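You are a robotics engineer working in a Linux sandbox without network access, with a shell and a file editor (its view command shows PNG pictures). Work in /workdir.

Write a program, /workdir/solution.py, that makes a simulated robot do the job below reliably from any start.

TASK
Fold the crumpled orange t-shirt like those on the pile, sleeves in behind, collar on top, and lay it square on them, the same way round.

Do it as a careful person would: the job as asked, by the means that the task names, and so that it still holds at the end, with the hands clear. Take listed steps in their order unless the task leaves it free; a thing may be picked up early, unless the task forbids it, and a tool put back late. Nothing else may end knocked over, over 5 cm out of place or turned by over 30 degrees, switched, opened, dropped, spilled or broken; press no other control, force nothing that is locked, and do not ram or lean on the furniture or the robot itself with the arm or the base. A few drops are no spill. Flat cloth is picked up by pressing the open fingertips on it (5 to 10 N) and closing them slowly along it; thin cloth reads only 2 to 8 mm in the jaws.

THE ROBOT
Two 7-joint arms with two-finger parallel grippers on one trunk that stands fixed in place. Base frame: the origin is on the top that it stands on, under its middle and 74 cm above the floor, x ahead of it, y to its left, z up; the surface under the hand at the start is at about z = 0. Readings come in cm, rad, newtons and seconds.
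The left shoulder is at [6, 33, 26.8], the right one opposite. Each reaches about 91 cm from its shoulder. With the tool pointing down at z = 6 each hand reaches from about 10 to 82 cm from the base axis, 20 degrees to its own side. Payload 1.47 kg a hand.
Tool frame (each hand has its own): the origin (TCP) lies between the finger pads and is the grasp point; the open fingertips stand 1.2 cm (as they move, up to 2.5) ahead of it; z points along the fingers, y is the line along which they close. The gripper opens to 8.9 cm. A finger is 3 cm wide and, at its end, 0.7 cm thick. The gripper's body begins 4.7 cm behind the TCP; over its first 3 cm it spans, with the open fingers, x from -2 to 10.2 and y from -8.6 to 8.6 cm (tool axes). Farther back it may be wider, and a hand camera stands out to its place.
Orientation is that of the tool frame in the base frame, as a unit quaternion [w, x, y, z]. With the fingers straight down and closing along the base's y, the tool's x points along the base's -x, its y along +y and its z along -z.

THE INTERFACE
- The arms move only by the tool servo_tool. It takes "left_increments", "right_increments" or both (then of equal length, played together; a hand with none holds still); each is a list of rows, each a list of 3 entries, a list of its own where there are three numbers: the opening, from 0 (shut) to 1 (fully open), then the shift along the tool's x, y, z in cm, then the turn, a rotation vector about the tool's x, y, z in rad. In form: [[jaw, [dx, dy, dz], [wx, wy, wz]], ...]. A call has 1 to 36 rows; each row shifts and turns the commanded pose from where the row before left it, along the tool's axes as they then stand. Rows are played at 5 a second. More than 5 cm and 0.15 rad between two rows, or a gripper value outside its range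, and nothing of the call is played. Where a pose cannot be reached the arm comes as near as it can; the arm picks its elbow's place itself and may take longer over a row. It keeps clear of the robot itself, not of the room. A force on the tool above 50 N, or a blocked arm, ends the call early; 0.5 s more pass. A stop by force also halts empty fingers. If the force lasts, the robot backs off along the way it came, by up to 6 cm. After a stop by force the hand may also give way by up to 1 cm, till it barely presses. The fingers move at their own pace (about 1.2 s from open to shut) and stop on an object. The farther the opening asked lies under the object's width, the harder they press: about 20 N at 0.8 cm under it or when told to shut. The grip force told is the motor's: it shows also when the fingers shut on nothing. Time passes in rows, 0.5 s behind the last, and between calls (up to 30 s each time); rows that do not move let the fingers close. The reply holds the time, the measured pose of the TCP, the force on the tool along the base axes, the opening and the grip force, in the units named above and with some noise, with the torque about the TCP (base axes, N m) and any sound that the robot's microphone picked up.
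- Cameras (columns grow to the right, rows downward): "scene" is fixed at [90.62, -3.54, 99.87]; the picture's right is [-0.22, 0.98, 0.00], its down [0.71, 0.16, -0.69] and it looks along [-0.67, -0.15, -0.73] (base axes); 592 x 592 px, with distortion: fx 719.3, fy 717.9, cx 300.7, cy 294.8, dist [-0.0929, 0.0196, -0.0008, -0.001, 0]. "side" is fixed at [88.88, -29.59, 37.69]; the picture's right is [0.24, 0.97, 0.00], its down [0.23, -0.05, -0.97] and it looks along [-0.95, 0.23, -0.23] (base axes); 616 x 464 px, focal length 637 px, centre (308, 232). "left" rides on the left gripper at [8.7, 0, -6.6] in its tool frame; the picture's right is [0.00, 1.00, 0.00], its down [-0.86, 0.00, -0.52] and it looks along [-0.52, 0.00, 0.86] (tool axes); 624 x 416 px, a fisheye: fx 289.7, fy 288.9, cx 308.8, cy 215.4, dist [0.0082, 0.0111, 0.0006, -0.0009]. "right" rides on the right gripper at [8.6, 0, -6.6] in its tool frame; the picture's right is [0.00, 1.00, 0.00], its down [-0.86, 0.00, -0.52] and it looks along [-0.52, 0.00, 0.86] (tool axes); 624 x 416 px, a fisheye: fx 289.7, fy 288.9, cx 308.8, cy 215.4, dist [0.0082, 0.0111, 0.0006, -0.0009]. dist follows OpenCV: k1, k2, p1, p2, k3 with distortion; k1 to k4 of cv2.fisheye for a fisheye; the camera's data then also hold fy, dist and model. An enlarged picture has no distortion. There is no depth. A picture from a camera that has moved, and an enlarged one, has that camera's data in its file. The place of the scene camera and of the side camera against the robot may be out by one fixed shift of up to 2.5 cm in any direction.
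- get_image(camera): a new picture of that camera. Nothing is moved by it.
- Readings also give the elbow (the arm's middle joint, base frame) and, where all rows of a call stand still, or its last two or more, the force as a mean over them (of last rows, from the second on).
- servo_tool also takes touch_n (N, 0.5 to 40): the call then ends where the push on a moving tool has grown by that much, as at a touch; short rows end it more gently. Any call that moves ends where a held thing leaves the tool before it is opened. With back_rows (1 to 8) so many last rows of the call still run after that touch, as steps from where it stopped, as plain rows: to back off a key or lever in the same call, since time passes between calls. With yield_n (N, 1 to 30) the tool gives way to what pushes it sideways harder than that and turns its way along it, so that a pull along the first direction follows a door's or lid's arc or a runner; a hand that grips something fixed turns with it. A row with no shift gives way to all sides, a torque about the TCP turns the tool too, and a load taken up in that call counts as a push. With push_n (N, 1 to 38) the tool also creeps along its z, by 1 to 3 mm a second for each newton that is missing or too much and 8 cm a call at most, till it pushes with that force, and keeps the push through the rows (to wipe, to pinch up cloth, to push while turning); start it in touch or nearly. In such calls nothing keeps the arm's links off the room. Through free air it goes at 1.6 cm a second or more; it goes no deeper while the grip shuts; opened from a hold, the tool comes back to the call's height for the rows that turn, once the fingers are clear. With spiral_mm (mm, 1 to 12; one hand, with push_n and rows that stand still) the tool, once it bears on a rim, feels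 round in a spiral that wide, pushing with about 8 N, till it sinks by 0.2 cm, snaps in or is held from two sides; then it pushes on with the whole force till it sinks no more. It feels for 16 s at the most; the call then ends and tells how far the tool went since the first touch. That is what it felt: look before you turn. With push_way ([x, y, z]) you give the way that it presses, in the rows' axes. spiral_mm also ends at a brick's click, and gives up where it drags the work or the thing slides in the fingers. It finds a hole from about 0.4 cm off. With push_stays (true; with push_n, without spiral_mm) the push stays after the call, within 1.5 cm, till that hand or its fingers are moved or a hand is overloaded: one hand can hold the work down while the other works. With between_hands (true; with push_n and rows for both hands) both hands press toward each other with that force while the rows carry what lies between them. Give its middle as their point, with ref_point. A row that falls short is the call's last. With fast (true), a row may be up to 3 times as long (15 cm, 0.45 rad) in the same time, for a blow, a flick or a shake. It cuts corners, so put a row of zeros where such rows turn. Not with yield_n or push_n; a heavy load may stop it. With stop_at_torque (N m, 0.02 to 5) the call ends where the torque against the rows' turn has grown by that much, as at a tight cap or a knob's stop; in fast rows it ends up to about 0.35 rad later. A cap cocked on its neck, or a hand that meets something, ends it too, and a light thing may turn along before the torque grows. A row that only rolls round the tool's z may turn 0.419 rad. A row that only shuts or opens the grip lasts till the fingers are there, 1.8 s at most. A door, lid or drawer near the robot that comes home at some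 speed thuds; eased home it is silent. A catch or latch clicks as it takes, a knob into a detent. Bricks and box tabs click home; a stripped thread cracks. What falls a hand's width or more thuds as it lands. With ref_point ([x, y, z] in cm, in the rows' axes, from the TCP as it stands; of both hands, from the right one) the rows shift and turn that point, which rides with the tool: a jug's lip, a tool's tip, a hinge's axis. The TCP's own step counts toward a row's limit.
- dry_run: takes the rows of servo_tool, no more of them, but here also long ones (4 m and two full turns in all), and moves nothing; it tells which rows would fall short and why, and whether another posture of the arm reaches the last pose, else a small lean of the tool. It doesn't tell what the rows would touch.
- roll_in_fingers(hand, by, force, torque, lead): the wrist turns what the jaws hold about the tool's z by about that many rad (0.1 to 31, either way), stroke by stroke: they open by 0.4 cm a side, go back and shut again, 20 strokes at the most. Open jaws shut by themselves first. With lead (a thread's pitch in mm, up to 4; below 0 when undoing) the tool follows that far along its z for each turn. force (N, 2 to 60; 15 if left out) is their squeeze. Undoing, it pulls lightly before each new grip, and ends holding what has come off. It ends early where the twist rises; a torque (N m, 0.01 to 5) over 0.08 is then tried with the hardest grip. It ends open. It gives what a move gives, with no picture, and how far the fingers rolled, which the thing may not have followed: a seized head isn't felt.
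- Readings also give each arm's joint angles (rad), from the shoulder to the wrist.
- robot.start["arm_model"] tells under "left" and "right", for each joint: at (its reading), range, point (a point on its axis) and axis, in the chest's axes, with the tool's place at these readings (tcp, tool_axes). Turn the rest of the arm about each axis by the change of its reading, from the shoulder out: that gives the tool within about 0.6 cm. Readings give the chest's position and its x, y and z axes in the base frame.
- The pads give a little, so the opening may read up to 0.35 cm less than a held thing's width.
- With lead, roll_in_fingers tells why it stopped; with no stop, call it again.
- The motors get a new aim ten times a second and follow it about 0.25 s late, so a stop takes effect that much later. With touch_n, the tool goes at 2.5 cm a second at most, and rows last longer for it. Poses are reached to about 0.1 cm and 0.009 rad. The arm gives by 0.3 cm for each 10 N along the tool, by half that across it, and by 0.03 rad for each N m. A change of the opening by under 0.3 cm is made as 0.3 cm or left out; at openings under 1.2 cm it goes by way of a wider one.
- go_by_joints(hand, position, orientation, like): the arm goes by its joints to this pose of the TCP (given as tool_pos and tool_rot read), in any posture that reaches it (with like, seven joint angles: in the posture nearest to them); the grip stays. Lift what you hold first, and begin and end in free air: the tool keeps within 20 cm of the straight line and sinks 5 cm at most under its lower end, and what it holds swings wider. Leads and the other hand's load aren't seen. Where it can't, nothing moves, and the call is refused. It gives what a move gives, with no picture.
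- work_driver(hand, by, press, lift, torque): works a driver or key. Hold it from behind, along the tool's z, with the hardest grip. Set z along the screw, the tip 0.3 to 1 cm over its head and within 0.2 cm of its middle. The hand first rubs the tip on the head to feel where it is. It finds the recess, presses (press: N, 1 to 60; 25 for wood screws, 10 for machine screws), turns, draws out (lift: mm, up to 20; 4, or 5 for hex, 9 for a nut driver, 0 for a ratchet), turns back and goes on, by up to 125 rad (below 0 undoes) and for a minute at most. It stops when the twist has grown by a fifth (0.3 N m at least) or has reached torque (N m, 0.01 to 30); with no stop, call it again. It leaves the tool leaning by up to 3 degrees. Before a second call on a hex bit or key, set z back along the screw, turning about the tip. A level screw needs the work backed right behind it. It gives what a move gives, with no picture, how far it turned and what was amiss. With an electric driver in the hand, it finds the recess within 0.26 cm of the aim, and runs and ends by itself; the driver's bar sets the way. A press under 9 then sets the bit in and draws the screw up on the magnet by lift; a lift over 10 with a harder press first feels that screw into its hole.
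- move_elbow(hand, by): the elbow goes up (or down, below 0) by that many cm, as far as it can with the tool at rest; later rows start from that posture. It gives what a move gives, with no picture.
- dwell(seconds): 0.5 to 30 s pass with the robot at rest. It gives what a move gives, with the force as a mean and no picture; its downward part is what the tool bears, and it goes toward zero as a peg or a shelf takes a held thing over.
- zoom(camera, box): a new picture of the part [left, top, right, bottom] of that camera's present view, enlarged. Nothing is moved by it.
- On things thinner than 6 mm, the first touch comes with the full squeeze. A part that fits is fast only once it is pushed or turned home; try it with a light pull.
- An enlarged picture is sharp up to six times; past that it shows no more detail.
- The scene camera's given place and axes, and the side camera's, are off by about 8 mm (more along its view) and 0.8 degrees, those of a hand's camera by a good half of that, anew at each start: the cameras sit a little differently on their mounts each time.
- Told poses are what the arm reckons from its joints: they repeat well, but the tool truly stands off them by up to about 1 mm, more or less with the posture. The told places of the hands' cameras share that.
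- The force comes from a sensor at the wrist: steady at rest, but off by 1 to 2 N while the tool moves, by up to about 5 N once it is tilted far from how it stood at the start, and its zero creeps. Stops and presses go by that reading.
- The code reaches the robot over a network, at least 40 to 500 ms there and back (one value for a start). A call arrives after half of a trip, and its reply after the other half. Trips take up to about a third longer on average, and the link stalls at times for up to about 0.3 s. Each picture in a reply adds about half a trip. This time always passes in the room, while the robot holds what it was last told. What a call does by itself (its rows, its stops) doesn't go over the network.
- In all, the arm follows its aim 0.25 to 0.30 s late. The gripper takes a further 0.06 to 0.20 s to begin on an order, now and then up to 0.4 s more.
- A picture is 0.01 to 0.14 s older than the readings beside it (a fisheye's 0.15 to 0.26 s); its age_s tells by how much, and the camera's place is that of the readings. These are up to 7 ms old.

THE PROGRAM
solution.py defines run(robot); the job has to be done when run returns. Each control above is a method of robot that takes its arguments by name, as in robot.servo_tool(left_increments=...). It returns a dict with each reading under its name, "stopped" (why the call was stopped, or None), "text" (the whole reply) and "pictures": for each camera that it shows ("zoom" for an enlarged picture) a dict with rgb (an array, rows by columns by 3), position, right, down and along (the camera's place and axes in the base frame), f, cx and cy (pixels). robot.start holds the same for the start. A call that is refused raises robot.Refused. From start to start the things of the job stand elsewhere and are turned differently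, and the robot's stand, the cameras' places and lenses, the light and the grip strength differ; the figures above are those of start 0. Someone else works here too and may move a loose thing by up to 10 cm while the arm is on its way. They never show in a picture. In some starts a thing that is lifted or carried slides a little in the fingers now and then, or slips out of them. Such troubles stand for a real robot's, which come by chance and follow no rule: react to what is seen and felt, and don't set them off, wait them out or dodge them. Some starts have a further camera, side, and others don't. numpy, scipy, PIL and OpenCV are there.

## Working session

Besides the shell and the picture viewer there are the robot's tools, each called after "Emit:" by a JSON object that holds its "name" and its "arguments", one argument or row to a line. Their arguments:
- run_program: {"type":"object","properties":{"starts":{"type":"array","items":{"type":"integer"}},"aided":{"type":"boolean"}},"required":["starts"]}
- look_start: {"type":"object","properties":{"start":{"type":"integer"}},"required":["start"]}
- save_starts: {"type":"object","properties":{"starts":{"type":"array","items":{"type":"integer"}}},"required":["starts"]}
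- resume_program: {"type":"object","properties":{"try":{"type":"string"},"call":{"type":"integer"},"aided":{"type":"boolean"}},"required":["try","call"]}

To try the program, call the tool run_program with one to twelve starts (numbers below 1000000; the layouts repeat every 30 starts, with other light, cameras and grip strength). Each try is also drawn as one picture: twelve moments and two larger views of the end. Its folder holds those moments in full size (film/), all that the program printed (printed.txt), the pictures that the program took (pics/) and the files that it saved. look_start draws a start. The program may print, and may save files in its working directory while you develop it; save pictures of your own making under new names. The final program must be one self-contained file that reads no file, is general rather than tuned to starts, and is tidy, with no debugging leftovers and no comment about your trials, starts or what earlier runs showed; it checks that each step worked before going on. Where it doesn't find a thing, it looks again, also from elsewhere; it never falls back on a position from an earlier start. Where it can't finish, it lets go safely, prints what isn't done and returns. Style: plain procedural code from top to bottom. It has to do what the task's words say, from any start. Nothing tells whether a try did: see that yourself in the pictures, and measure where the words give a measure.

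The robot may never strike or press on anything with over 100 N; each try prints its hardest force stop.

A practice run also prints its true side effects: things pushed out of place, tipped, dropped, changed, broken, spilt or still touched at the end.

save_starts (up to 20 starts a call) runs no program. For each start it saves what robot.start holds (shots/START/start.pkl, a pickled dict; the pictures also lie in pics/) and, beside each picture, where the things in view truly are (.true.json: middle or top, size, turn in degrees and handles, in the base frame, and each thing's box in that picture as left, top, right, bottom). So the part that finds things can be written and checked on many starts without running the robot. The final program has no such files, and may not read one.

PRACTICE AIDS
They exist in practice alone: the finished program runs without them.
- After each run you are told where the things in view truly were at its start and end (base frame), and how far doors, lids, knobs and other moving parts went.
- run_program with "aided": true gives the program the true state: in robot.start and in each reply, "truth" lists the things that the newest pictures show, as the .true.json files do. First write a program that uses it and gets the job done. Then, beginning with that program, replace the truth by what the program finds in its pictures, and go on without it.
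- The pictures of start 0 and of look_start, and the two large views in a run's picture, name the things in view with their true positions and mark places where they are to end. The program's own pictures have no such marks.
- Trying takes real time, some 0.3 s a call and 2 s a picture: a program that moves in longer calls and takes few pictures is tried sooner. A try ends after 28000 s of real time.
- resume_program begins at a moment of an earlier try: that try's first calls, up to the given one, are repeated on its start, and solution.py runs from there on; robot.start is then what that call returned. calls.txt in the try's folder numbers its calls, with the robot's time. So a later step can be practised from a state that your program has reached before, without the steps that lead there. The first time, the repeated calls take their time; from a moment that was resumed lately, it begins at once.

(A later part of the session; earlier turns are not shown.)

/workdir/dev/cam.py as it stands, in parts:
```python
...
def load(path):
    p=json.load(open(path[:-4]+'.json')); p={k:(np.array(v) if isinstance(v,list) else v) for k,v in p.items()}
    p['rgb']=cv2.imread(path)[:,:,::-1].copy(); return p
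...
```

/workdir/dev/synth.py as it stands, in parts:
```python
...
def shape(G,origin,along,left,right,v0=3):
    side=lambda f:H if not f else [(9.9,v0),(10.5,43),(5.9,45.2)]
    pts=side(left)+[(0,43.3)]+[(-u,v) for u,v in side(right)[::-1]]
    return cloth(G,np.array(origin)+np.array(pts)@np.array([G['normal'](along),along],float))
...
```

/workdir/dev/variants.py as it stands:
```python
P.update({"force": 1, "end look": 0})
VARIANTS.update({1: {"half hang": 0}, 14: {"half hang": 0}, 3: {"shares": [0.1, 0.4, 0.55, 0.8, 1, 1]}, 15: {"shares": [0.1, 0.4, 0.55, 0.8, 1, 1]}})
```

```bash
cd /workdir; ls runs | tr '\n' ' ' | cut -c1-2500; echo; for f in dev/p4_old.py dev/p4_foldhold.py dev/p4_spread.py; do echo "== $f"; grep -A1 "^def " $f | grep -v "^--" | grep -E 'def (fold_in|fold_h|put_|moving|turn_|packet|halve|half|lay_on|flip|spread|stack|tuck|carry_)' -A1 | cut -c1-200; done
```

```text
003_start0 004_start0 004_start27 004_start28 004_start3 005_start12 006_start0 006_start10 006_start19 006_start2 006_start20 006_start21 006_start23 006_start27 006_start3 006_start6 006_start7 006_start8 007_start0 007_start12 007_start13 007_start14 007_start20 007_start23 007_start27 007_start3 007_start4 007_start5 007_start6 007_start7 008_start27 009_start27 010_start27 011_start27 012_start27 013_start27 014_start27 015_start19 015_start4 015_start5 015_start6 016_start19 016_start4 016_start5 016_start6 017_start27 018_start27 019_start27 020_start27 021_start27 022_start27 023_start27 024_start27 025_start27 026_start27 027_start27 028_start27 029_start0 029_start11 029_start13 029_start15 029_start19 029_start2 029_start31 029_start33 029_start34 029_start36 029_start44 029_start5 

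== dev/p4_old.py
def turn_to_y(left, right):
    """The turn that brings the line between two grips parallel to the robot's front."""
--
def fold_in_half(cloth, strip):
    along, across = strip["along"], normal(strip["along"])
def put_on_pile(cloth, packet):
    """Lifts the folded shirt by its fold and lays it on the pile, collar half up. False if it can't be taken."""
== dev/p4_foldhold.py
def turn_about(width, way):
    """Puts the hem down sideways, so that the hands can change corners. False if there is no room for that.
--
def fold_in_half(cloth, strip):
    """Folds the strip's collar half onto its hem half."""
def moving_tries(cloth, packet, fold_at, along, level):
    """Tries at taking the folded shirt by the ends of its fold and laying it on a level, with the fold at a place."""
def put_on_pile(cloth, packet):
    """Lays the folded shirt on the pile and strokes its corners out. False if it can't be taken."""
--
def put_away(cloth, packet):
    """Lays the folded shirt on the pile; a pile out of one arm's reach is slid nearer first, and back afterwards."""
== dev/p4_spread.py
def turn_about(width, way):
    """Puts the hem down sideways, so that the hands can change corners. False if there is no room for that.
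--
def fold_in_half(cloth, strip):
    """Folds the strip's collar half onto its hem half."""
def spreading_poses(pose, way, rise):
    """Poses that open the jaws about the rear fingertip, with the front one passing along a way, higher by `rise`."""
--
def moving_tries(cloth, packet, fold_at, along, level):
    """Tries at taking the folded shirt by its sides, near the collar, and laying it on a level with its fold at a place."""
def put_on_pile(cloth, packet):
    """Lays the folded shirt on the pile and strokes its sides out. False if it can't be taken."""
--
def put_away(cloth, packet):
    """Lays the folded shirt on the pile; a pile out of one arm's reach is slid nearer first, and back afterwards."""
```

```bash
cd /workdir; cat dev/bk.py dev/sum.py dev/rows.py dev/state.py; ls runs/* -d | tail -15; ls runs/$(ls runs | tail -1) | head -50
```

```text
"""bk.py RUN [starts]: enlarged flat, one side, strip, halved, last halved and pile pictures -> dev/a.png"""
import sys,glob,cv2,numpy as np,json,re,os
sys.path.insert(0,'/workdir/dev'); from big import view; from cam import load
rows=[]; S=0.17
num=lambda d:int(d.split('start')[-1].split('_')[0])
for d in sorted(glob.glob('/workdir/runs/'+sys.argv[1]+'*'),key=num):
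    if sys.argv[2:] and str(num(d)) not in sys.argv[2:]: continue
    L=open(d+'/log.txt').read(); st=re.findall(r'LOOK \d+ (\w+) area',L)
    if 'one_side' not in st: continue
    ps=[load(f) for f in sorted(glob.glob(d+'/pics/*_left.png'))]
    ps=[p for p in ps if abs(p['position'][1]-15)<2 and p['position'][2]>50 and abs(p['position'][0]-30)<2][-len(st):]
    k=len(st)-1-st[::-1].index('one_side'); idx=list(range(k-1,len(st)))
    if len(idx)>5: idx=idx[:4]+idx[-1:]
    ims=[view(ps[i],1.2,3,59,*((-29,27) if j<1 else (-29,15) if j<2 else (-20,16)),S) for j,i in enumerate(idx)]
    if 'placed' in L:
        pl=re.findall(r"\] pile \{'middle': (\[[^\]]*\])",L.split('placed')[0]); c=np.array(eval(pl[-1]))
        side='left' if c[1]>0 else 'right'
        t=float(re.search(r'\[ *([\d.]+) +\d+\] placed',L)[1])
        calls=[l.split() for l in open(d+'/calls.txt') if l.strip()]
        fs=[f for f in sorted(glob.glob(d+f'/pics/*_{side}.png')) if np.linalg.norm(load(f)['position'][:2]-c)<17 and load(f)['position'][2]<52]
        n=len(re.findall(r'\] pile [{N]',L.split('placed')[1]))
        fs=fs[-2:]
        for f in fs[-1:]: ims.append(view(load(f),5.5,c[0]-28,c[0]+28,c[1]-20,c[1]+20,S))
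        fin=sorted(glob.glob(d+f'/pics/*_{side}.png'))[-1]
        if c[1]<0:
            p=json.load(open('/workdir/dev/piles.json'))[str(num(d)%30)] or [4.3,-52.1]
            ims.append(view(load(fin),5.5,p[0]-28,p[0]+28,p[1]-20,p[1]+20,S))
    im=np.hstack([i[:int(56/S)-1] for i in ims]); cv2.putText(im,str(num(d)),(40,40),0,.8,(255,0,0),2); rows.append(im)
w=max(r.shape[1] for r in rows)
cv2.imwrite('/workdir/dev/a.png',np.vstack([np.pad(r,((0,0),(0,w-r.shape[1]),(0,0))) for r in rows]))
import sys,re,glob,ast,numpy as np
run=sys.argv[1]; starts=sys.argv[2:]
def tr(l):
    m=re.search(r"\{'own_corners.*\}",l)
    if not m: return ""
    t=ast.literal_eval(m.group(0))
    return " ".join("%s(%d,%d,%d)"%(n,*np.round(c)) for n,c in zip(["H0","H1","S1","S0"],t['own_corners']))+" N(%d,%d,%d)"%tuple(np.round(t['neck']))
for d in sorted(glob.glob('/workdir/runs/%s_start*'%run),key=lambda s:int(s.split('start')[1].split('_')[0])):
    s=d.split('start')[1]
    if starts and s not in starts: continue
    print("==",s,end='')
    for l in open(d+'/log.txt'):
        b=l[l.index(']')+2:].rstrip() if ']' in l else ''
        if b.startswith('LOOK'):
            m=re.search(r"LOOK (\d+) (\w+) area (\d+) print (\d+)",l)
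            print("\n L%s %s a%s p%s"%m.groups(),tr(l),end='')
        elif b.startswith('OP'): print(' >'+b[3:],end='')
        elif b.startswith('stretched'): print(" w%.1f"%float(b.split()[1]),end='')
        elif b.startswith('face'): print(' face',[int(float(x)) for x in re.findall(r'\(([\d.]+)\)',b.split(']')[0])],end='')
        elif b.startswith('  hems'): print(' hem',re.findall(r'\(np.float64\(([\d.]+)\), \[',b)[:1],end='')
        elif '!!' in l and 'changed by as much' not in l: print(" !!"+b.split('!!')[1][:60],end='')
    print()
"""One row of kept pictures per try: rows.py RUN scale [starts...]"""
import sys,glob,cv2,numpy as np
run=sys.argv[1]; sc=float(sys.argv[2]); only=[int(a) for a in sys.argv[3:]]; rows=[]
num=lambda d:int(d.split('start')[-1].split('_')[0])
for d in sorted(glob.glob(f'/workdir/runs/{run}_*'),key=num):
    if only and num(d) not in only: continue
    fs=sorted(glob.glob(d+'/v*.png')); fs=[f for f in fs if 'face' not in f]
    ps=[f for f in fs if 'pile' in f]; fs=[f for f in fs if f not in ps]+(ps[-1:] if len(ps)>1 and fs and ps[-1]>fs[-1] else [])
    ims=[]
    for f in fs:
        im=cv2.imread(f); im=cv2.copyMakeBorder(im,0,250-im.shape[0],0,290-im.shape[1],0)[:,15:275]
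        im=cv2.resize(im,None,fx=sc,fy=sc,interpolation=cv2.INTER_AREA); cv2.putText(im,'%d %s'%(num(d),f.split('/')[-1][1:-4]),(2,11),0,0.42,(255,0,0),1); ims.append(im)
    n=int(2000/(260*sc))
    rows+=[np.hstack(ims[i:i+n]) for i in range(0,len(ims),n)]
w=max(r.shape[1] for r in rows)
cv2.imwrite('/workdir/dev/a.png',np.vstack([cv2.copyMakeBorder(r,0,0,0,w-r.shape[1],0) for r in rows]))
"""state.py TRY LOOKNO 'dict(...)' -> variants.py with the state at that look; prints the call to resume from."""
import sys,pickle,base64,numpy as np
d=f'/workdir/runs/{sys.argv[1]}'; W=pickle.load(open(f'{d}/state{int(sys.argv[2]):02d}.pkl','rb'))
W['call']-=2
open('/workdir/dev/variants.py','w').write("STATE = %r\nRESUME = %r\n"%(base64.b64encode(pickle.dumps(W,protocol=2)),eval(sys.argv[3]) if len(sys.argv)>3 else {}))
L=open(d+'/calls.txt').read().split('\n'); print('call',W['call'],W['stage'],[l for l in L if l and abs(int(l.split()[0])-W['call'])<3])
runs/026_start27
runs/027_start27
runs/028_start27
runs/029_start0
runs/029_start11
runs/029_start13
runs/029_start15
runs/029_start19
runs/029_start2
runs/029_start31
runs/029_start33
runs/029_start34
runs/029_start36
runs/029_start44
runs/029_start5
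calls.txt
film
film.png
log.txt
pics
printed.txt
solution.py
state02.pkl
state03.pkl
state04.pkl
state05.pkl
state06.pkl
state07.pkl
state08.pkl
state09.pkl
state10.pkl
state13.pkl
v01_pile.png
v02_open.png
v03_open.png
v04_open.png
v05_open.png
v06_open.png
v07_open.png
v08_open.png
v09_open.png
v10_open.png
v11_face.png
v12_face.png
v13_open.png
```

```bash
cd /workdir; awk '/^def fold_in_half/,/^def next_step|^def fits|^def run|^def place_in/' dev/p4_old.py | head -60; echo ======; awk '/^def fold_in_half/,/^def place_in/' dev/p4_foldhold.py | head -70
```

```text
def fold_in_half(cloth, strip):
    along, across = strip["along"], normal(strip["along"])
    inside = strip["middle"] - (strip["length"] / 2 - 4) * along
    grips = []
    for sign in (1, -1):
        place = inside + sign * (edge_along(cloth["depth"], inside, sign * across) - 2.0) * across
        grips.append(grip_at(place - edge_along(cloth["depth"], place, -along) * along, along, P["half"], 0.3))
    return fold(*grips, strip["middle"] + (strip["length"] / 2 - FOLDED[1]) * along, along)


def put_on_pile(cloth, packet):
    """Lifts the folded shirt by its fold and lays it on the pile, collar half up. False if it can't be taken."""
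    pile, along = W["pile"], packet["along"]
    edge = packet["middle"] - edge_along(cloth["depth"], packet["middle"], -along) * along
    grip = grip_at(edge, along, P["packet"], 0.6)
    free = packet["length"] - P["margin"] - P["packet"]
    collar, back = pile["middle"] + packet["length"] / 2 * pile["along"], -pile["along"]
    plans = []
    for hand in HANDS:
        least = (bearing(back) - bearing(along) + 180) % 360 - 180
        for turn in (least, least - 360 * np.sign(least)):
            high = pile["top"] + free + 5
            hang = grip["end"] + 0.75 * free * along
            via = np.array([34, (hang[1] + collar[1]) / 2])
            stations = [[*(grip["end"] + 0.2 * free * along), 0.55 * free, 0, 0, 0], [*hang, high, 0, 0, 0],
                        [*via, high, 0.6 * turn, 0, 0], [*(collar - P["over"] * back), high, turn, *(10 * back)]]
            stations += [[*(collar + ahead * free * back), pile["top"] + 3.5 + up * free, turn, *(lean * back)]
                         for ahead, up, lean in ((0.15, 0.8, 20), (0.6, 0.4, 35), (0.99, 0, P["lay lean"]))]
            plans.append(plan({hand: grip}, {hand: stations}))
    chosen = best_plan(plans)
    if chosen is None:
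        return False
    if pinch(chosen) and carry(chosen, 0, 4, step=4):
        W["now"] = W["robot"].dwell(seconds=0.6)
        log("over pile", truth_now())  #DEV
        if carry(chosen, 4, step=2.5):
            move({hand: raised(pose_of(hand), -3) for hand in chosen["hands"]}, step=0.4, touch_n=2)
    let_go(chosen["hands"], P["wipe"] * back)
    return True


def fits(box, width, length):
======
def fold_in_half(cloth, strip):
    """Folds the strip's collar half onto its hem half."""
    way = -strip["along"]
    end, out = strip["middle"] - strip["length"] / 2 * way, strip["width"] / 2 * normal(way) * np.sign(way[0])
    holds = [(P["half cost"][k], grips) for k, (_, grips) in enumerate(hem_grips(cloth, end + out, end - out, P["half"], 0.3, P["half margin"]))]
    return fold(holds, end + P["collar half"] * way, way, P["half drop"], P["half wipe"], P["lift"])


def moving_tries(cloth, packet, fold_at, along, level):
    """Tries at taking the folded shirt by the ends of its fold and laying it on a level, with the fold at a place."""
    edge = packet["middle"] - edge_along(cloth["depth"], packet["middle"], -packet["along"]) * packet["along"]
    sign, least = np.sign(along[0]), (bearing(along) - bearing(packet["along"]) + 180) % 360 - 180
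    out, last, tries = sign * packet["width"] / 2 * normal(packet["along"]), bearing(sign * along), []
    free, end = FOLDED[1] - P["inset"], fold_at + P["inset"] * along
    for k, (_, grips) in enumerate(hem_grips(cloth, edge + out, edge - out, P["packet"], 0.8, P["packet margin"])):
        left, right = (grips[hand]["end"] for hand in HANDS)
        start, width = (left + right) / 2, np.linalg.norm(left - right) + P["taut"]
        hang, over = start + 0.4 * free * packet["along"], end + (free + P["over"]) * along
        hang[0] = max(hang[0], 27)
        for turn in (least, least - 360 * np.sign(least))[:1 + (abs(least) > 120)]:
            first, high = last - turn, level + free + 10
            path = [(*(start + 0.1 * free * packet["along"]), 0.55 * free, first, 0), (*hang, high - 3, first + 0.1 * turn, 0),
                    (32, 0.75 * hang[1] + 0.25 * over[1], high, first + 0.7 * turn, 0), (*over, high - 2, last, 0),
                    (*over, level + free + 1, last, 0), (*(end + 0.85 * free * along), level + 2 + 0.8 * free, last, 0),
                    (*(end + 0.4 * free * along), level + 2.5 + 0.4 * free, last, 0), (*end, level + 3, last, 0)]
            stations = level_stations(path, width, -first)
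            if abs(first) > 110:  # the arms cross, so one wrist leans toward the robot and the other away
                leans = {hand: -30 * SIDE[hand] * np.sign(first) * np.array([1, 0]) for hand in HANDS}
                grips = {hand: dict(grips[hand], lean=leans[hand]) for hand in HANDS}
                for hand in HANDS:
                    stations[hand][0][4:] = stations[hand][1][4:] = leans[hand]
            tries.append((P["packet cost"][k] + abs(turn) / 180, grips, stations))
    return tries


def put_on_pile(cloth, packet):
    """Lays the folded shirt on the pile and strokes its corners out. False if it can't be taken."""
    pile, packet = W["pile"], dict(packet, along=-packet["along"])
    fold_at = pile["middle"] - pile["length"] / 2 * pile["along"]
    chosen = best_plan(moving_tries(cloth, packet, fold_at, pile["along"], pile["top"]))
    if chosen is None:
        return False
    if pinch(chosen) and carry(chosen, 0, 4, step=4):
        log("over pile", truth_now())  #DEV
        if carry(chosen, 4, step=2.5):
            move({hand: raised(pose_of(hand), -2) for hand in HANDS}, step=0.5, touch_n=2)
            log("on pile", truth_now())  #DEV
    turned = {hand: pose_of(hand)[3] - chosen["routes"][hand][3][3] for hand in HANDS}
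    let_go({hand: -P["packet wipe"] * heading(bearing(chosen["grips"][hand]["way"]) + turned[hand]) for hand in HANDS})
    return True


def place_in_reach(pile):
```

```bash
cd /workdir; python3 - <<'E'
import cv2,numpy as np,glob
ims=[]
for r in range(8,29):
    for d in sorted(glob.glob('runs/%03d_*'%r))[:1]:
        fs=sorted(glob.glob(d+'/v*.png'))[-3:]
        row=[]
        for f in fs:
            im=cv2.imread(f); im=cv2.copyMakeBorder(im,0,250-im.shape[0],0,290-im.shape[1],0)[:,15:275]
            im=cv2.resize(im,None,fx=.8,fy=.8,interpolation=cv2.INTER_AREA); cv2.putText(im,'%d %s'%(r,f.split('/')[-1][1:-4]),(2,11),0,0.42,(255,0,0),1); row.append(im)
        while len(row)<3: row.append(np.zeros((200,208,3),np.uint8))
        ims.append(np.hstack(row))
while len(ims)%3: ims.append(ims[0]*0)
cv2.imwrite('dev/a.png',np.vstack([np.hstack(ims[i:i+3]) for i in range(0,len(ims),3)]))
E
```

```text
(no output)
```

View /workdir/dev/a.png

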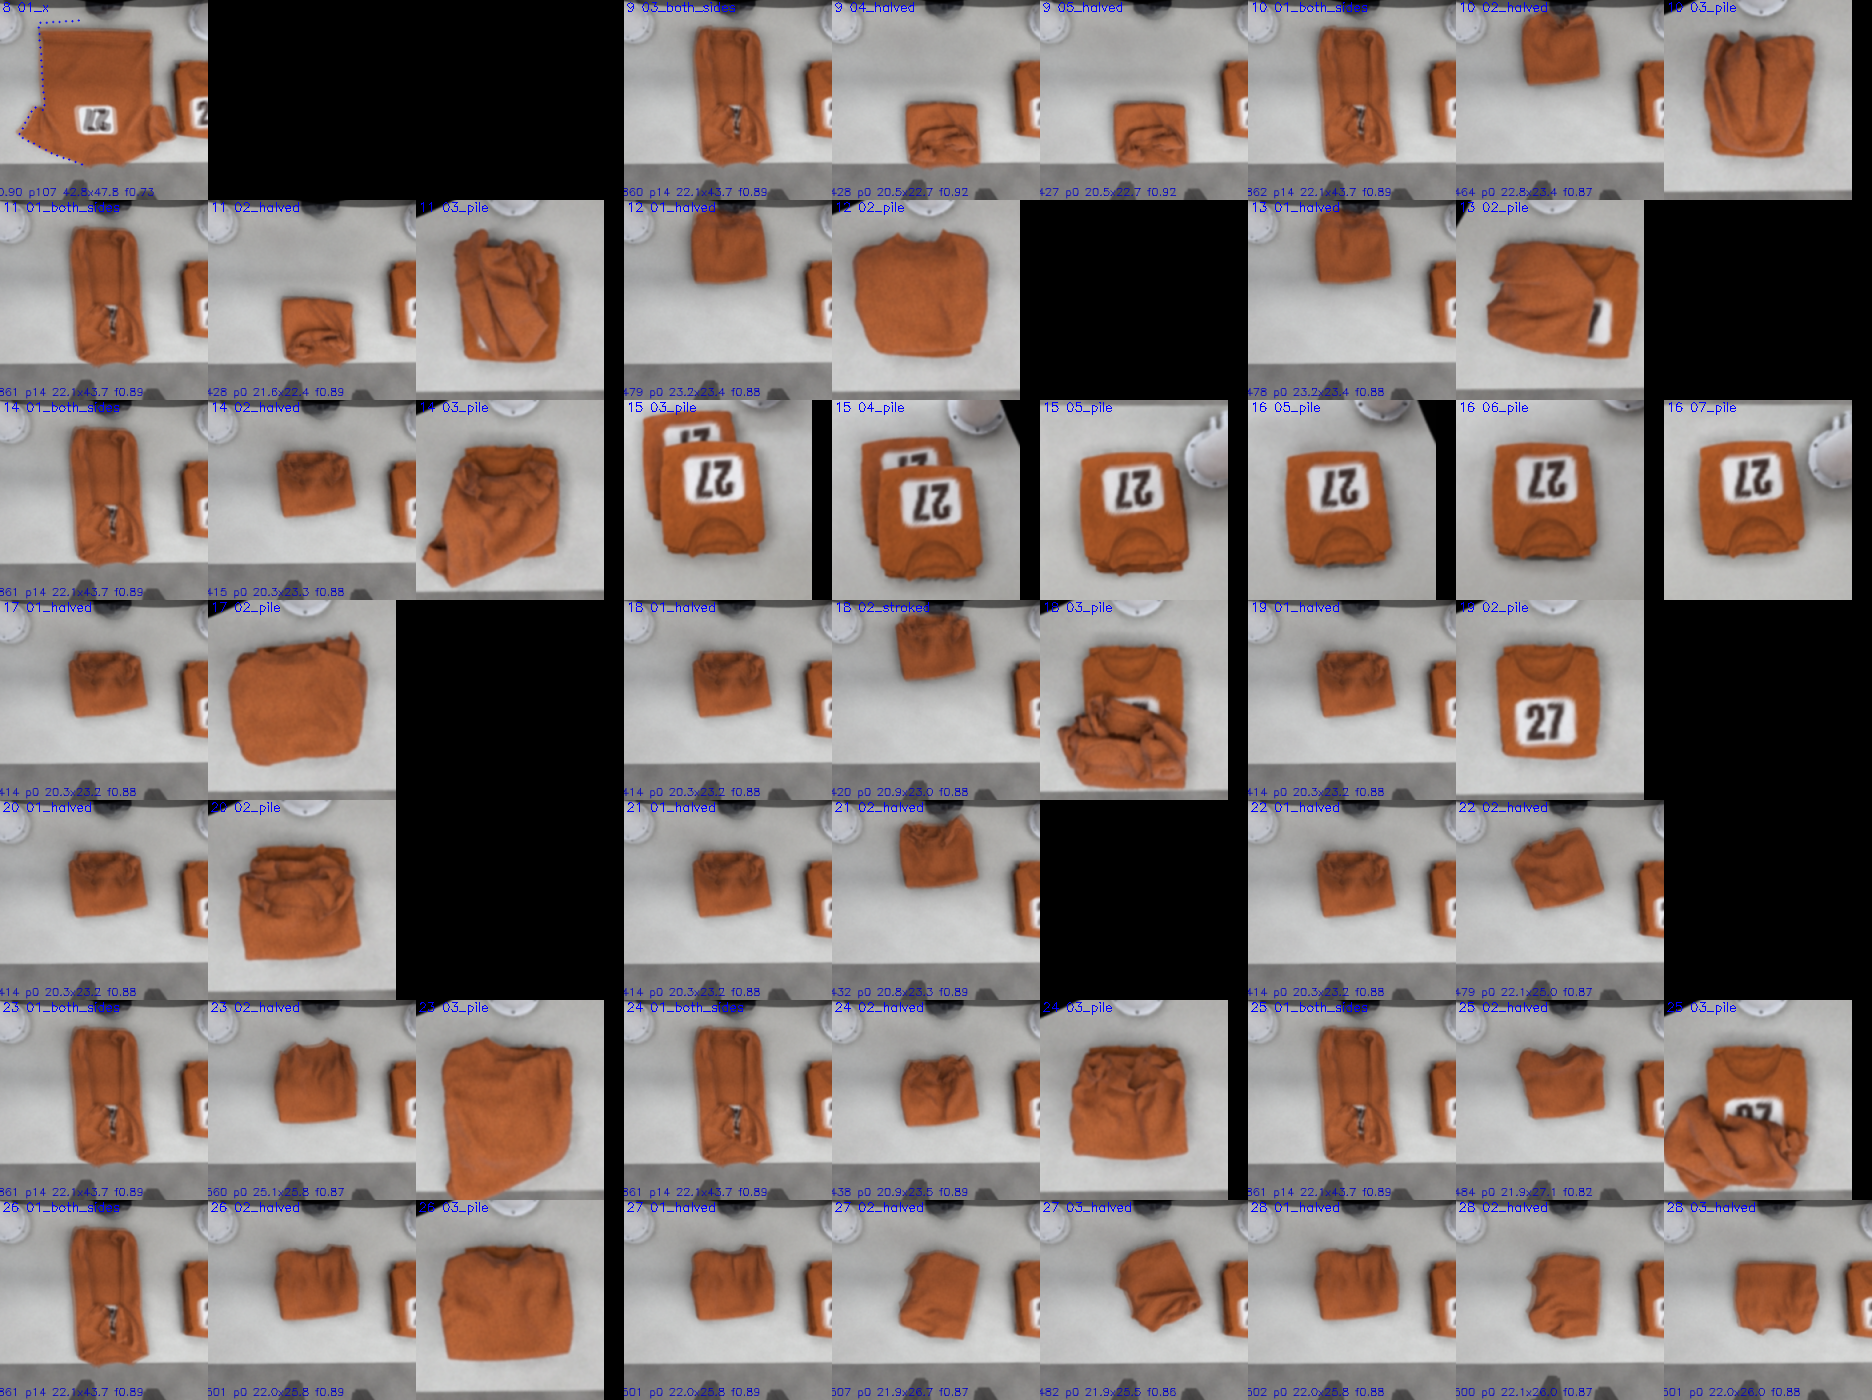

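```bash
cd /workdir; python3 dev/rows.py 029 0.76 0 5 13 15 33 34 36; python3 dev/sum.py 029 0 5 13 15 33 34 36 | cut -c1-170
```

```text
== 0
 L2 open a331 p9 H0(28,-7,1) H1(25,-12,0) S1(22,-6,0) S0(23,-24,1) N(19,-13,0) hem [] >hem 0 >draw_out
 L3 open a438 p0 H0(37,-18,1) H1(34,-17,0) S1(30,-2,1) S0(38,-24,0) N(28,-16,0) hem [] >hem 0 >draw_out
 L4 open a456 p0 H0(38,-22,1) H1(32,-19,0) S1(34,-6,0) S0(37,-25,0) N(26,-18,0) hem [] >hem 0 >draw_out
 L5 open a519 p27 H0(36,-24,0) H1(32,-19,0) S1(31,-8,1) S0(34,-26,0) N(26,-17,0) hem [] >hem 0 >draw_out
 L6 open a604 p0 H0(44,2,0) H1(40,-11,1) S1(33,-36,2) S0(40,7,0) N(28,-17,1) hem [] >hem 0 >corners w46.8
 L7 open a1170 p0 H0(51,6,1) H1(49,-25,1) S1(24,-27,2) S0(26,20,1) N(17,-6,0) hem ['2.3'] >hem 2 w40.9
 L8 open a1352 p0 H0(48,-29,0) H1(20,-23,1) S1(18,16,1) S0(53,4,-17) N(45,19,0) hem ['1.6'] >hem 4 w31.6 face [0, 0]
 L11 open a1526 p0 H0(9,-18,0) H1(11,15,1) S1(49,20,1) S0(47,-20,1) N(53,-7,-3) hem ['0.8'] >hem 2 w32.1 face [0, 0]
 L14 open a1524 p0 H0(9,-18,0) H1(11,15,0) S1(47,17,0) S0(46,-18,1) N(53,-5,-1) hem ['0.8'] >hem 2 w31.9 face [0, 0]
 L17 open a1520 p0 H0(8,-18,1) H1(11,15,1) S1(46,15,0) S0(44,-20,1) N(52,-5,0) hem ['0.8']
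== 5
 L2 open a351 p20 H0(9,-12,1) H1(13,-8,0) S1(15,-15,0) S0(19,3,1) N(20,-8,0) hem [] >hem 0 >draw_out
 L3 open a400 p0 H0(32,-14,0) H1(35,-26,0) S1(35,-29,0) S0(37,0,1) N(40,-15,0) hem [] >hem 0 >corners w43.0
 L4 open a592 p16 H0(33,0,0) H1(24,-21,1) S1(29,-23,0) S0(25,21,0) N(34,1,1) hem [] >hem 0 >corners w30.6
 L5 open a625 p0 H0(18,-11,2) H1(42,-17,0) S1(34,-19,0) S0(18,16,1) N(18,-11,4) hem [] >hem 0 >corners !! stopped in row 1 (left hand): the arm was blocked (arm near
 L6 open a653 p0 H0(19,-11,2) H1(43,-18,0) S1(35,-19,0) S0(17,16,1) N(18,-9,4) hem [] >hem 0 >corners w50.1
 L7 open a662 p2 H0(29,-6,0) H1(25,-31,0) S1(42,-18,0) S0(28,20,1) N(31,8,0) hem [] >hem 0 >corners w48.9
 L8 open a925 p0 H0(46,13,0) H1(47,-18,0) S1(26,-29,0) S0(26,19,2) N(28,-3,1) hem ['2.7'] >hem 0 >corners w54.0
 L9 open a572 p16 H0(28,22,0) H1(37,-4,1) S1(27,-30,0) S0(46,1,0) N(26,-18,0) hem [] >hem 0 >corners w48.0
 L10 open a922 p0 H0(49,12,0) H1(46,-22,1) S1(27,-25,2) S0(27,21,0) N(27,-5,1) hem ['0.8'] >hem 2 w32.2 face [0, 0]
 L13 open a1416 p115 H0(14,15,1) H1(11,-17,2) S1(38,-27,0) S0(46,15,2) N(49,-5,0) hem ['0.9']
== 13
 L2 open a352 p11 H0(25,-1,1) H1(22,-6,0) S1(18,0,0) S0(19,-18,1) N(15,-7,0) hem [] >hem 0 >draw_out
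 L3 open a577 p0 H0(48,-9,3) H1(40,-24,3) S1(34,-24,4) S0(36,0,0) N(28,-12,2) hem [] >hem 0 >corners w43.4
 L4 open a638 p0 H0(41,2,0) H1(31,-17,2) S1(22,-19,0) S0(23,23,1) N(24,4,0) hem [] >hem 0 >corners w36.4
 L5 open a874 p21 H0(18,20,1) H1(29,-10,4) S1(21,-18,2) S0(49,7,1) N(34,-15,0) hem ['3.7'] >hem 0 >corners w35.5
 L6 open a1168 p0 H0(14,16,2) H1(39,23,1) S1(40,-1,1) S0(19,-18,1) N(42,-18,0) hem ['2.6'] >hem 0 >corners w50.5
 L7 open a659 p0 H0(24,27,0) H1(39,14,0) S1(35,-23,1) S0(31,0,0) N(22,-23,2) hem [] >hem 0 >corners w42.4
 L8 open a1056 p13 H0(46,18,1) H1(22,22,1) S1(27,-15,2) S0(44,-17,0) N(19,-20,2) hem ['1.6'] >hem 4 w29.1 face [0, 0]
 L11 open a1348 p98 H0(10,20,0) H1(9,-7,1) S1(45,-6,2) S0(46,18,0) N(53,-2,-3) hem ['1.2'] >hem 2 w30.8 face [0, 0]
 L14 open a1418 p100 H0(8,14,0) H1(9,-14,1) S1(46,-8,2) S0(49,15,0) N(53,-5,-4) hem ['0.6'] >hem 2 w30.3 face [0, 0]
 L17 open a1432 p98 H0(8,14,0) H1(9,-15,1) S1(45,-8,2) S0(48,15,0) N(53,-4,-4) hem ['0.6']
== 15
 L2 open a340 p9 H0(23,5,1) H1(22,0,0) S1(17,4,0) S0(23,-12,1) N(16,-3,0) hem [] >hem 0 >draw_out
 L3 open a495 p0 H0(44,-8,4) H1(38,-25,4) S1(28,-26,6) S0(41,-1,2) N(31,-16,0) hem [] >hem 0 >corners w41.2
 L4 open a561 p0 H0(33,1,2) H1(26,-7,4) S1(21,-17,0) S0(21,22,1) N(25,4,0) hem [] >hem 0 >corners w44.3
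 L5 open a914 p97 H0(24,-6,4) H1(21,-14,0) S1(46,-3,0) S0(24,24,2) N(35,19,0) hem ['3.7'] >hem 0 >corners w39.4
 L6 open a994 p0 H0(44,12,0) H1(48,-20,0) S1(21,-16,1) S0(18,22,1) N(26,8,3) hem ['1.5'] >hem 2 w32.6 face [0, 0]
 L9 open a1440 p107 H0(11,17,1) H1(11,-17,2) S1(43,-21,0) S0(42,22,2) N(51,5,0) hem ['1.2'] >hem 2 w32.4 face [0, 0]
 L12 open a1462 p107 H0(12,16,1) H1(10,-18,3) S1(39,-19,0) S0(46,15,1) N(52,0,0) hem ['0.6'] >hem 2 w31.1 face [0, 0]
 L15 open a1444 p108 H0(11,16,2) H1(10,-17,3) S1(37,-19,0) S0(45,16,1) N(51,0,0) hem ['0.7'] >hem 2 w32.5 face [0, 0]
 L18 open a1482 p108 H0(7,14,2) H1(6,-16,2) S1(36,-19,0) S0(44,16,1) N(50,0,0) hem ['1.9'] >corners w45.5
 L19 open a986 p0 H0(45,-17,0) H1(23,-25,2) S1(33,8,1) S0(46,18,0) N(20,24,1) hem ['2.2']
== 33
 L2 open a343 p12 H0(31,-4,1) H1(29,-9,0) S1(25,-4,0) S0(28,-21,1) N(23,-11,0) hem [] >hem 0 >draw_out
 L3 open a465 p0 H0(39,-19,0) H1(36,-19,0) S1(29,-4,1) S0(35,-25,0) N(29,-18,0) hem [] >hem 0 >draw_out
 L4 open a777 p0 H0(48,10,0) H1(44,-5,2) S1(34,-38,2) S0(31,6,1) N(26,-17,0) hem [] >hem 0 >corners w53.8
 L5 open a816 p43 H0(28,18,2) H1(29,-6,0) S1(28,-37,2) S0(50,-2,0) N(36,-27,0) hem ['3.9'] >hem 0 >corners w38.3
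 L6 open a1190 p0 H0(21,17,3) H1(45,22,0) S1(46,-5,0) S0(20,-21,2) N(46,-19,0) hem ['2.2'] >hem 4 w30.9 face [0, 0]
 L9 open a1368 p0 H0(48,13,1) H1(53,-18,-2) S1(20,-11,0) S0(10,13,1) N(9,-15,0) hem ['0.8'] >hem 2 w31.5 face [0, 0]
 L12 open a1374 p0 H0(46,15,1) H1(53,-17,-1) S1(22,-11,0) S0(12,14,0) N(10,-14,0) hem ['1.0'] >hem 2 w31.1 face [0, 0]
 L15 open a1348 p0 H0(45,15,1) H1(52,-18,1) S1(20,-11,0) S0(13,14,0) N(9,-14,0) hem ['1.7'] >hem 2 w31.6 face [0, 0]
 L18 open a1356 p0 H0(44,16,1) H1(52,-16,0) S1(23,-10,0) S0(13,14,0) N(10,-14,0) hem ['1.9'] >corners w45.1
 L19 open a1082 p0 H0(49,-25,1) H1(25,-32,2) S1(24,2,0) S0(52,9,1) N(29,16,1) hem ['1.5']
== 34
 L2 open a352 p21 H0(7,-12,1) H1(12,-9,0) S1(13,-16,0) S0(19,1,1) N(18,-10,0) hem [] >hem 0 >draw_out
 L3 open a388 p0 H0(33,-17,2) H1(40,-10,4) S1(36,-12,0) S0(30,-15,2) N(42,-13,1) hem [] >hem 0 >draw_out
 L4 open a419 p0 H0(31,-19,1) H1(41,-13,5) S1(37,-15,0) S0(29,-18,1) N(43,-15,3) hem [] >hem 0 >draw_out
 L5 open a460 p0 H0(30,-19,0) H1(40,-13,5) S1(37,-13,0) S0(29,-18,2) N(43,-16,2) hem [] >hem 0 >draw_out
 L6 open a476 p0 H0(27,-11,4) H1(31,-38,4) S1(37,-30,6) S0(30,-17,1) N(34,-40,2) hem [] >hem 0 >corners w31.2
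 L7 open a584 p0 H0(16,17,3) H1(13,-12,1) S1(26,-21,0) S0(26,-1,0) N(17,-16,2) hem [] >hem 0 >corners w45.2
 L8 open a1059 p100 H0(18,22,0) H1(35,2,0) S1(27,-26,0) S0(50,13,0) N(43,-14,0) hem ['3.3'] >hem 0 >corners w49.5
 L9 open a1120 p0 H0(54,10,0) H1(52,-20,0) S1(28,-26,0) S0(23,25,1) N(34,-1,1) hem ['1.0'] >hem 2 w31.5 face [0, 0]
 L12 open a1449 p106 H0(12,15,1) H1(12,-15,1) S1(43,-24,1) S0(40,26,0) N(51,2,1) hem ['0.5'] >hem 2 w31.0 face [111, 0] >turn about
 L15 open a643 p0 H0(49,2,2) H1(18,1,1) S1(16,-10,0) S0(54,-10,0) N(38,-8,0) hem []
== 36
 L2 open a351 p18 H0(18,-16,1) H1(20,-11,0) S1(24,-16,0) S0(22,2,1) N(27,-9,0) hem [] >hem 0 >draw_out
 L3 open a364 p18 H0(17,-15,1) H1(20,-11,0) S1(24,-16,0) S0(21,2,0) N(27,-8,0) hem [] >hem 0 >draw_out
 L4 open a595 p0 H0(25,-7,0) H1(30,-31,0) S1(36,-29,0) S0(37,0,0) N(38,-18,0) hem [] >hem 0 >corners w46.9
 L5 open a901 p108 H0(44,-5,0) H1(32,-28,0) S1(39,-28,0) S0(24,20,1) N(42,-1,1) hem ['3.5'] >hem 0 >corners w33.6
 L6 open a808 p0 H0(17,-17,2) H1(44,-17,3) S1(37,-24,2) S0(15,16,2) N(13,-13,0) hem ['3.5'] >hem 0 >corners w53.0
 L7 open a980 p104 H0(42,-11,1) H1(20,-31,0) S1(52,-24,0) S0(23,19,0) N(42,2,0) hem ['2.4'] >hem 2 w39.1
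 L8 open a1410 p0 H0(50,-24,1) H1(21,-21,2) S1(20,18,1) S0(56,-1,0) N(45,18,0) hem ['1.3'] >hem 2 w30.0 face [0, 0]
 L11 open a1525 p0 H0(10,-16,0) H1(12,12,2) S1(52,13,2) S0(43,-17,0) N(56,-5,0) hem ['1.2'] >hem 2 w30.9 face [0, 0]
 L14 open a1519 p0 H0(11,-17,0) H1(12,12,1) S1(52,10,1) S0(42,-18,0) N(55,-7,0) hem ['1.0'] >hem 2 w31.7 face [0, 0]
 L17 open a1523 p0 H0(12,-17,0) H1(12,12,1) S1(52,11,1) S0(43,-17,0) N(55,-6,0) hem ['1.3']
```

View /workdir/dev/a.png

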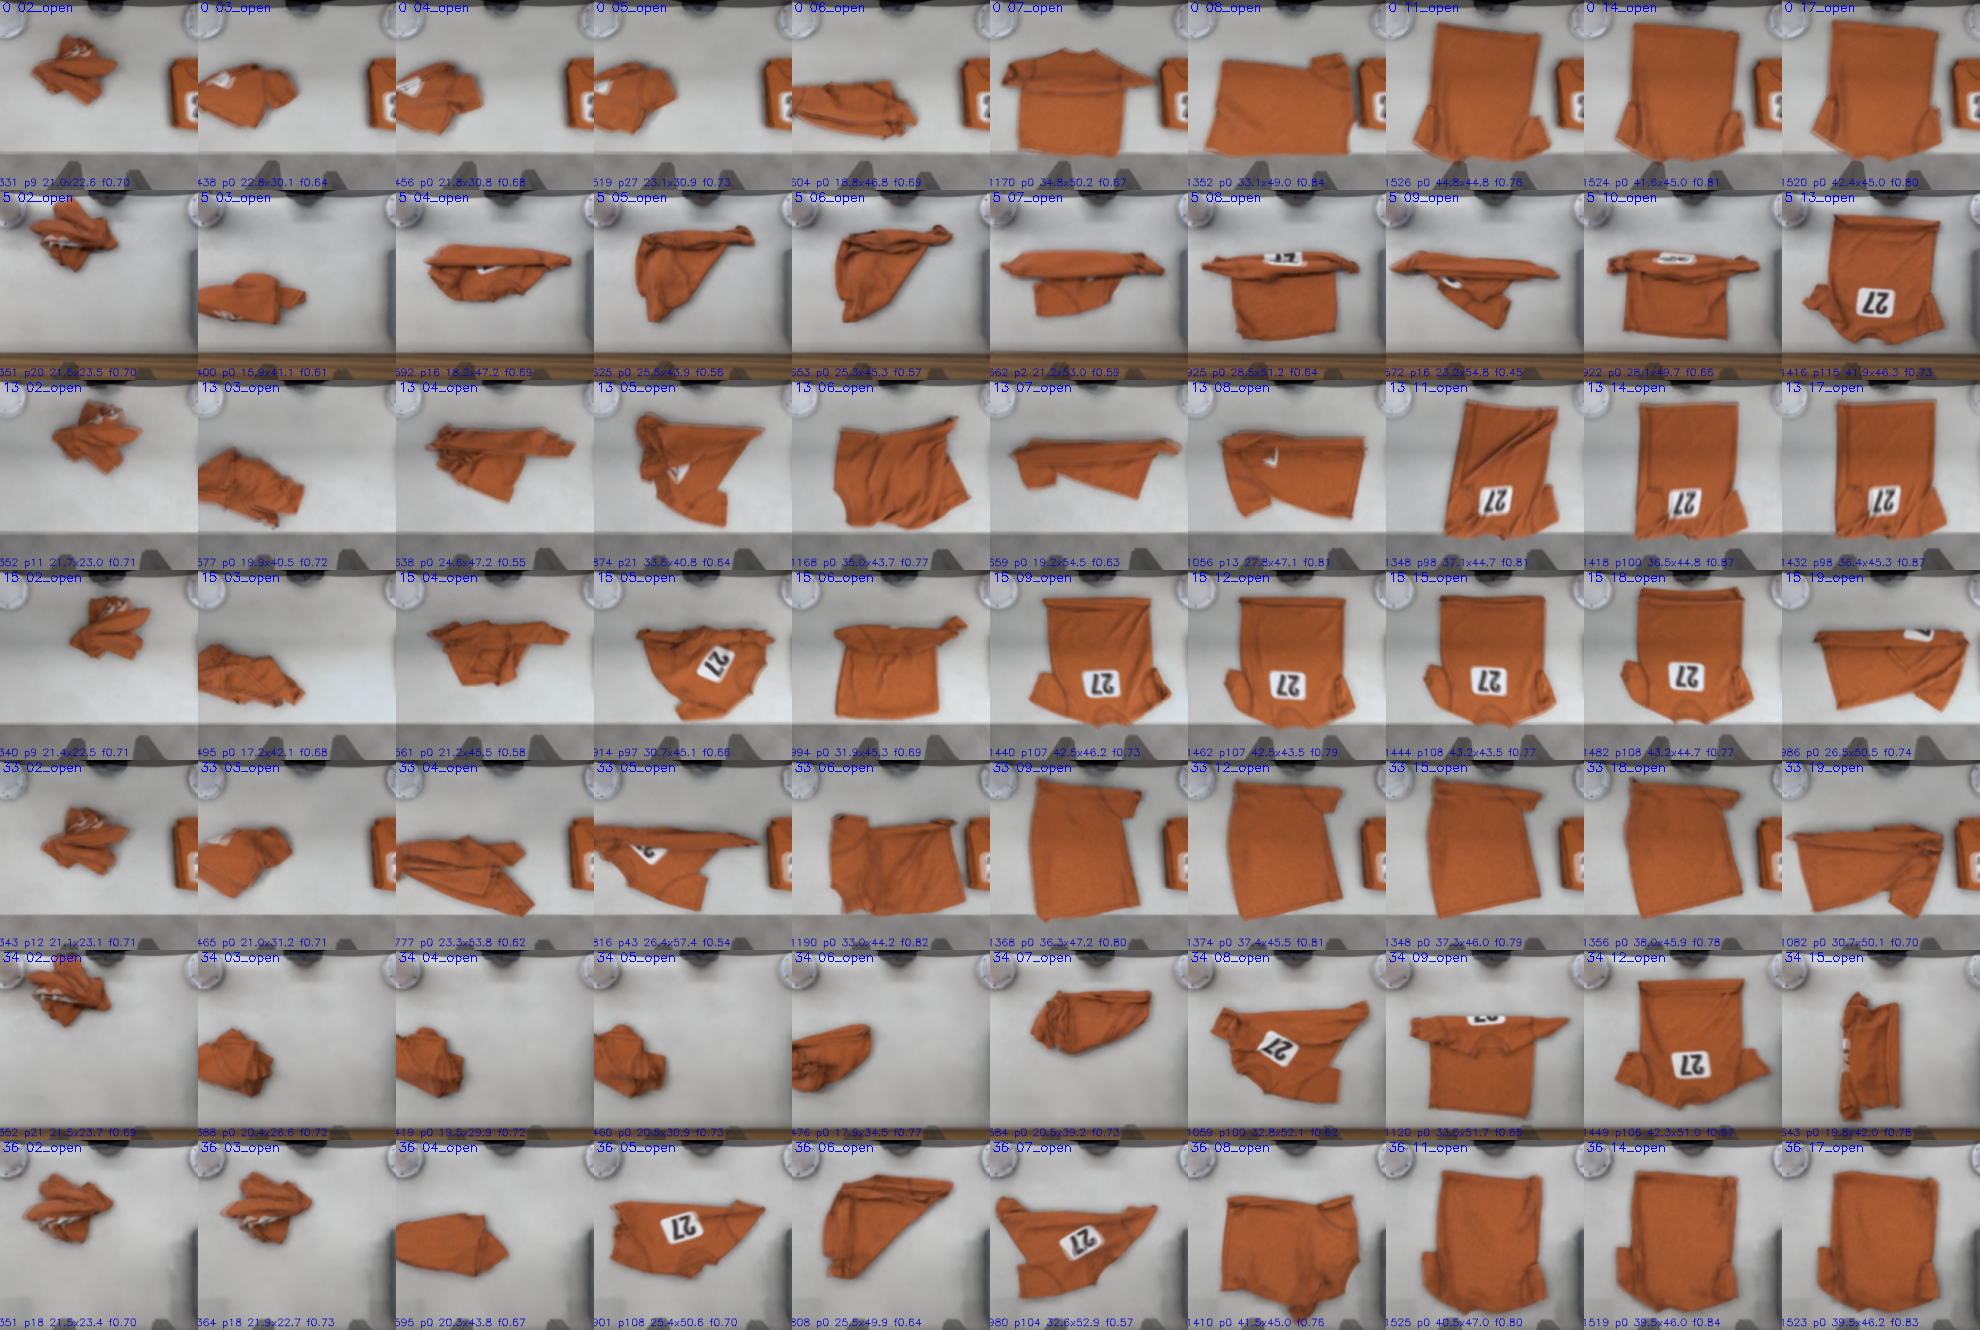

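```bash
cd /workdir; cat dev/cam.py | head -30; sed -n 1,12p runs/029_start15/calls.txt; ls runs/029_start15/pics | head -8; python3 - <<'E'
import json,glob,numpy as np
for s in range(30):
    for c in ('scene','side'):
        f=glob.glob(f'/workdir/shots/{s}/pics/*{c}.json')
        if f:
            j=json.load(open(f[0])); print(s,c,np.round(j['position']).tolist(),np.round(j['along'],2).tolist(),end=' | ')
    print()
E
```

```text
import numpy as np, cv2, json
def load(path):
    p=json.load(open(path[:-4]+'.json')); p={k:(np.array(v) if isinstance(v,list) else v) for k,v in p.items()}
    p['rgb']=cv2.imread(path)[:,:,::-1].copy(); return p
def project(pic,P):
    P=np.asarray(P,float); d=P-pic['position']
    x,y,z=d@pic['right'],d@pic['down'],d@pic['along']
    m=pic.get('model')
    if m=='fisheye':
        r=np.hypot(x,y)+1e-9; t=np.arctan2(r,z); k=pic['dist']
        s=t*(1+k[0]*t**2+k[1]*t**4+k[2]*t**6+k[3]*t**8)/r; a,b=x*s,y*s
    else:
        z=np.maximum(z,1e-3); a,b=x/z,y/z
        if m=='radial':
            k=pic['dist']; r2=np.minimum(a*a+b*b,2); s=1+k[0]*r2+k[1]*r2**2+k[4]*r2**3
            a,b=a*s+2*k[2]*a*b+k[3]*(r2+2*a*a),b*s+k[2]*(r2+2*b*b)+2*k[3]*a*b
    return np.stack([pic['cx']+pic['f']*a,pic['cy']+pic.get('fy',pic['f'])*b],-1)
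def top(pic,x0=-25,x1=75,y0=-85,y1=85,res=0.2,z=0,grid=True):
    X,Y=np.meshgrid(np.arange(x0,x1,res),np.arange(y0,y1,res),indexing='ij')
    uv=project(pic,np.stack([X,Y,X*0+z],-1)).astype(np.float32)
    im=cv2.remap(pic['rgb'],uv[...,0],uv[...,1],cv2.INTER_LINEAR)[:,:,::-1].copy()
    if grid:
        for x in range(int(np.ceil(x0/10))*10,int(x1),10):
            cv2.putText(im,str(x),(2,int((x-x0)/res)),0,0.4,(255,0,0),1)
            for y in range(int(np.ceil(y0/10))*10,int(y1),10):
                cv2.drawMarker(im,(int((y-y0)/res),int((x-x0)/res)),(255,0,0),cv2.MARKER_CROSS,5,1)
        for y in range(int(np.ceil(y0/10))*10,int(y1),10): cv2.putText(im,str(y),(int((y-y0)/res)-8,10),0,0.4,(255,0,0),1)
    return im
1 1.6 s servo_tool
2 3.2 s servo_tool
3 4.5 s servo_tool
4 5.8 s go_by_joints
5 7.3 s go_by_joints
6 7.4 s get_image
7 7.5 s get_image
8 10.3 s servo_tool
9 11.3 s dwell
10 11.3 s get_image
11 13.2 s servo_tool
12 14.2 s dwell
000_left.json
000_left.png
000_right.json
000_right.png
000_scene.json
000_scene.png
000_side.json
000_side.png
0 scene [91.0, -4.0, 100.0] [-0.67, -0.15, -0.73] | 0 side [89.0, -30.0, 38.0] [-0.95, 0.23, -0.23] | 
1 scene [79.0, -42.0, 55.0] [-0.75, 0.49, -0.45] | 1 side [53.0, 47.0, 41.0] [-0.58, -0.76, -0.29] | 
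2 scene [79.0, -42.0, 65.0] [-0.73, 0.37, -0.58] | 2 side [29.0, 50.0, 49.0] [-0.24, -0.87, -0.42] | 
3 scene [83.0, -25.0, 62.0] [-0.84, 0.15, -0.53] | 3 side [74.0, 68.0, 62.0] [-0.51, -0.75, -0.41] | 
4 scene [-67.0, -52.0, 89.0] [0.75, 0.3, -0.59] | 4 side [44.0, 49.0, 46.0] [-0.55, -0.76, -0.35] | 
5 scene [-40.0, -23.0, 71.0] [0.78, 0.12, -0.62] | 5 side [-123.0, -18.0, 78.0] [0.93, 0.01, -0.37] | 
6 scene [65.0, -52.0, 69.0] [-0.55, 0.54, -0.64] | 6 side [-20.0, -122.0, 40.0] [0.38, 0.91, -0.16] | 
7 scene [73.0, -38.0, 78.0] [-0.63, 0.32, -0.71] | 7 side [129.0, -29.0, 61.0] [-0.94, 0.08, -0.34] | 
8 scene [95.0, -26.0, 60.0] [-0.89, 0.03, -0.46] | 8 side [106.0, 52.0, 50.0] [-0.71, -0.65, -0.27] | 
9 scene [64.0, -39.0, 80.0] [-0.63, 0.2, -0.75] | 9 side [66.0, 72.0, 44.0] [-0.5, -0.84, -0.24] | 
10 scene [79.0, -30.0, 75.0] [-0.73, 0.16, -0.67] | 10 side [135.0, -28.0, 39.0] [-0.98, 0.08, -0.16] | 
11 scene [66.0, -33.0, 81.0] [-0.64, 0.12, -0.76] | 11 side [-51.0, -51.0, 47.0] [0.86, 0.4, -0.3] | 
12 scene [-72.0, -34.0, 89.0] [0.81, 0.14, -0.57] | 12 side [-123.0, -70.0, 60.0] [0.91, 0.33, -0.25] | 
13 scene [80.0, 16.0, 56.0] [-0.85, -0.24, -0.47] | 13 side [78.0, -83.0, 43.0] [-0.5, 0.83, -0.23] | 
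14 scene [71.0, 15.0, 65.0] [-0.71, -0.34, -0.61] | 14 side [123.0, -11.0, 39.0] [-0.98, 0.1, -0.18] | 
15 scene [64.0, 16.0, 69.0] [-0.66, -0.33, -0.68] | 15 side [78.0, -29.0, 34.0] [-0.82, 0.54, -0.19] | 
16 scene [67.0, 8.0, 78.0] [-0.58, -0.14, -0.8] | 16 side [60.0, 58.0, 47.0] [-0.54, -0.77, -0.33] | 
17 scene [65.0, -25.0, 85.0] [-0.63, 0.07, -0.77] | 17 side [-88.0, -40.0, 50.0] [0.95, 0.2, -0.25] | 
18 scene [89.0, -33.0, 112.0] [-0.63, 0.09, -0.77] | 18 side [-53.0, -36.0, 33.0] [0.97, 0.2, -0.16] | 
19 scene [-0.0, 31.0, 69.0] [0.2, -0.72, -0.66] | 19 side [38.0, 81.0, 51.0] [-0.3, -0.9, -0.32] | 
20 scene [65.0, -49.0, 78.0] [-0.54, 0.46, -0.71] | 20 side [29.0, 48.0, 46.0] [-0.28, -0.89, -0.36] | 
21 scene [-13.0, -46.0, 71.0] [0.54, 0.55, -0.64] | 21 side [71.0, -57.0, 33.0] [-0.63, 0.76, -0.17] | 
22 scene [57.0, -61.0, 82.0] [-0.53, 0.46, -0.71] | 22 side [-48.0, -55.0, 52.0] [0.83, 0.43, -0.36] | 
23 scene [76.0, -2.0, 67.0] [-0.73, -0.27, -0.63] | 23 side [84.0, -52.0, 37.0] [-0.78, 0.59, -0.2] | 
24 scene [67.0, -8.0, 73.0] [-0.65, 0.28, -0.7] | 24 side [87.0, 24.0, 30.0] [-0.9, -0.41, -0.13] | 
25 scene [64.0, -71.0, 63.0] [-0.52, 0.7, -0.49] | 25 side [-18.0, -123.0, 61.0] [0.37, 0.87, -0.32] | 
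26 scene [67.0, 27.0, 72.0] [-0.55, -0.45, -0.7] | 26 side [120.0, -10.0, 63.0] [-0.92, 0.13, -0.38] | 
27 scene [72.0, -25.0, 77.0] [-0.68, 0.18, -0.71] | 27 side [88.0, 18.0, 34.0] [-0.85, -0.49, -0.21] | 
28 scene [76.0, -49.0, 106.0] [-0.48, 0.44, -0.76] | 28 side [85.0, -49.0, 33.0] [-0.79, 0.59, -0.17] | 
29 scene [74.0, 18.0, 62.0] [-0.78, -0.29, -0.55] | 29 side [123.0, -9.0, 36.0] [-0.98, 0.15, -0.15] | 
```

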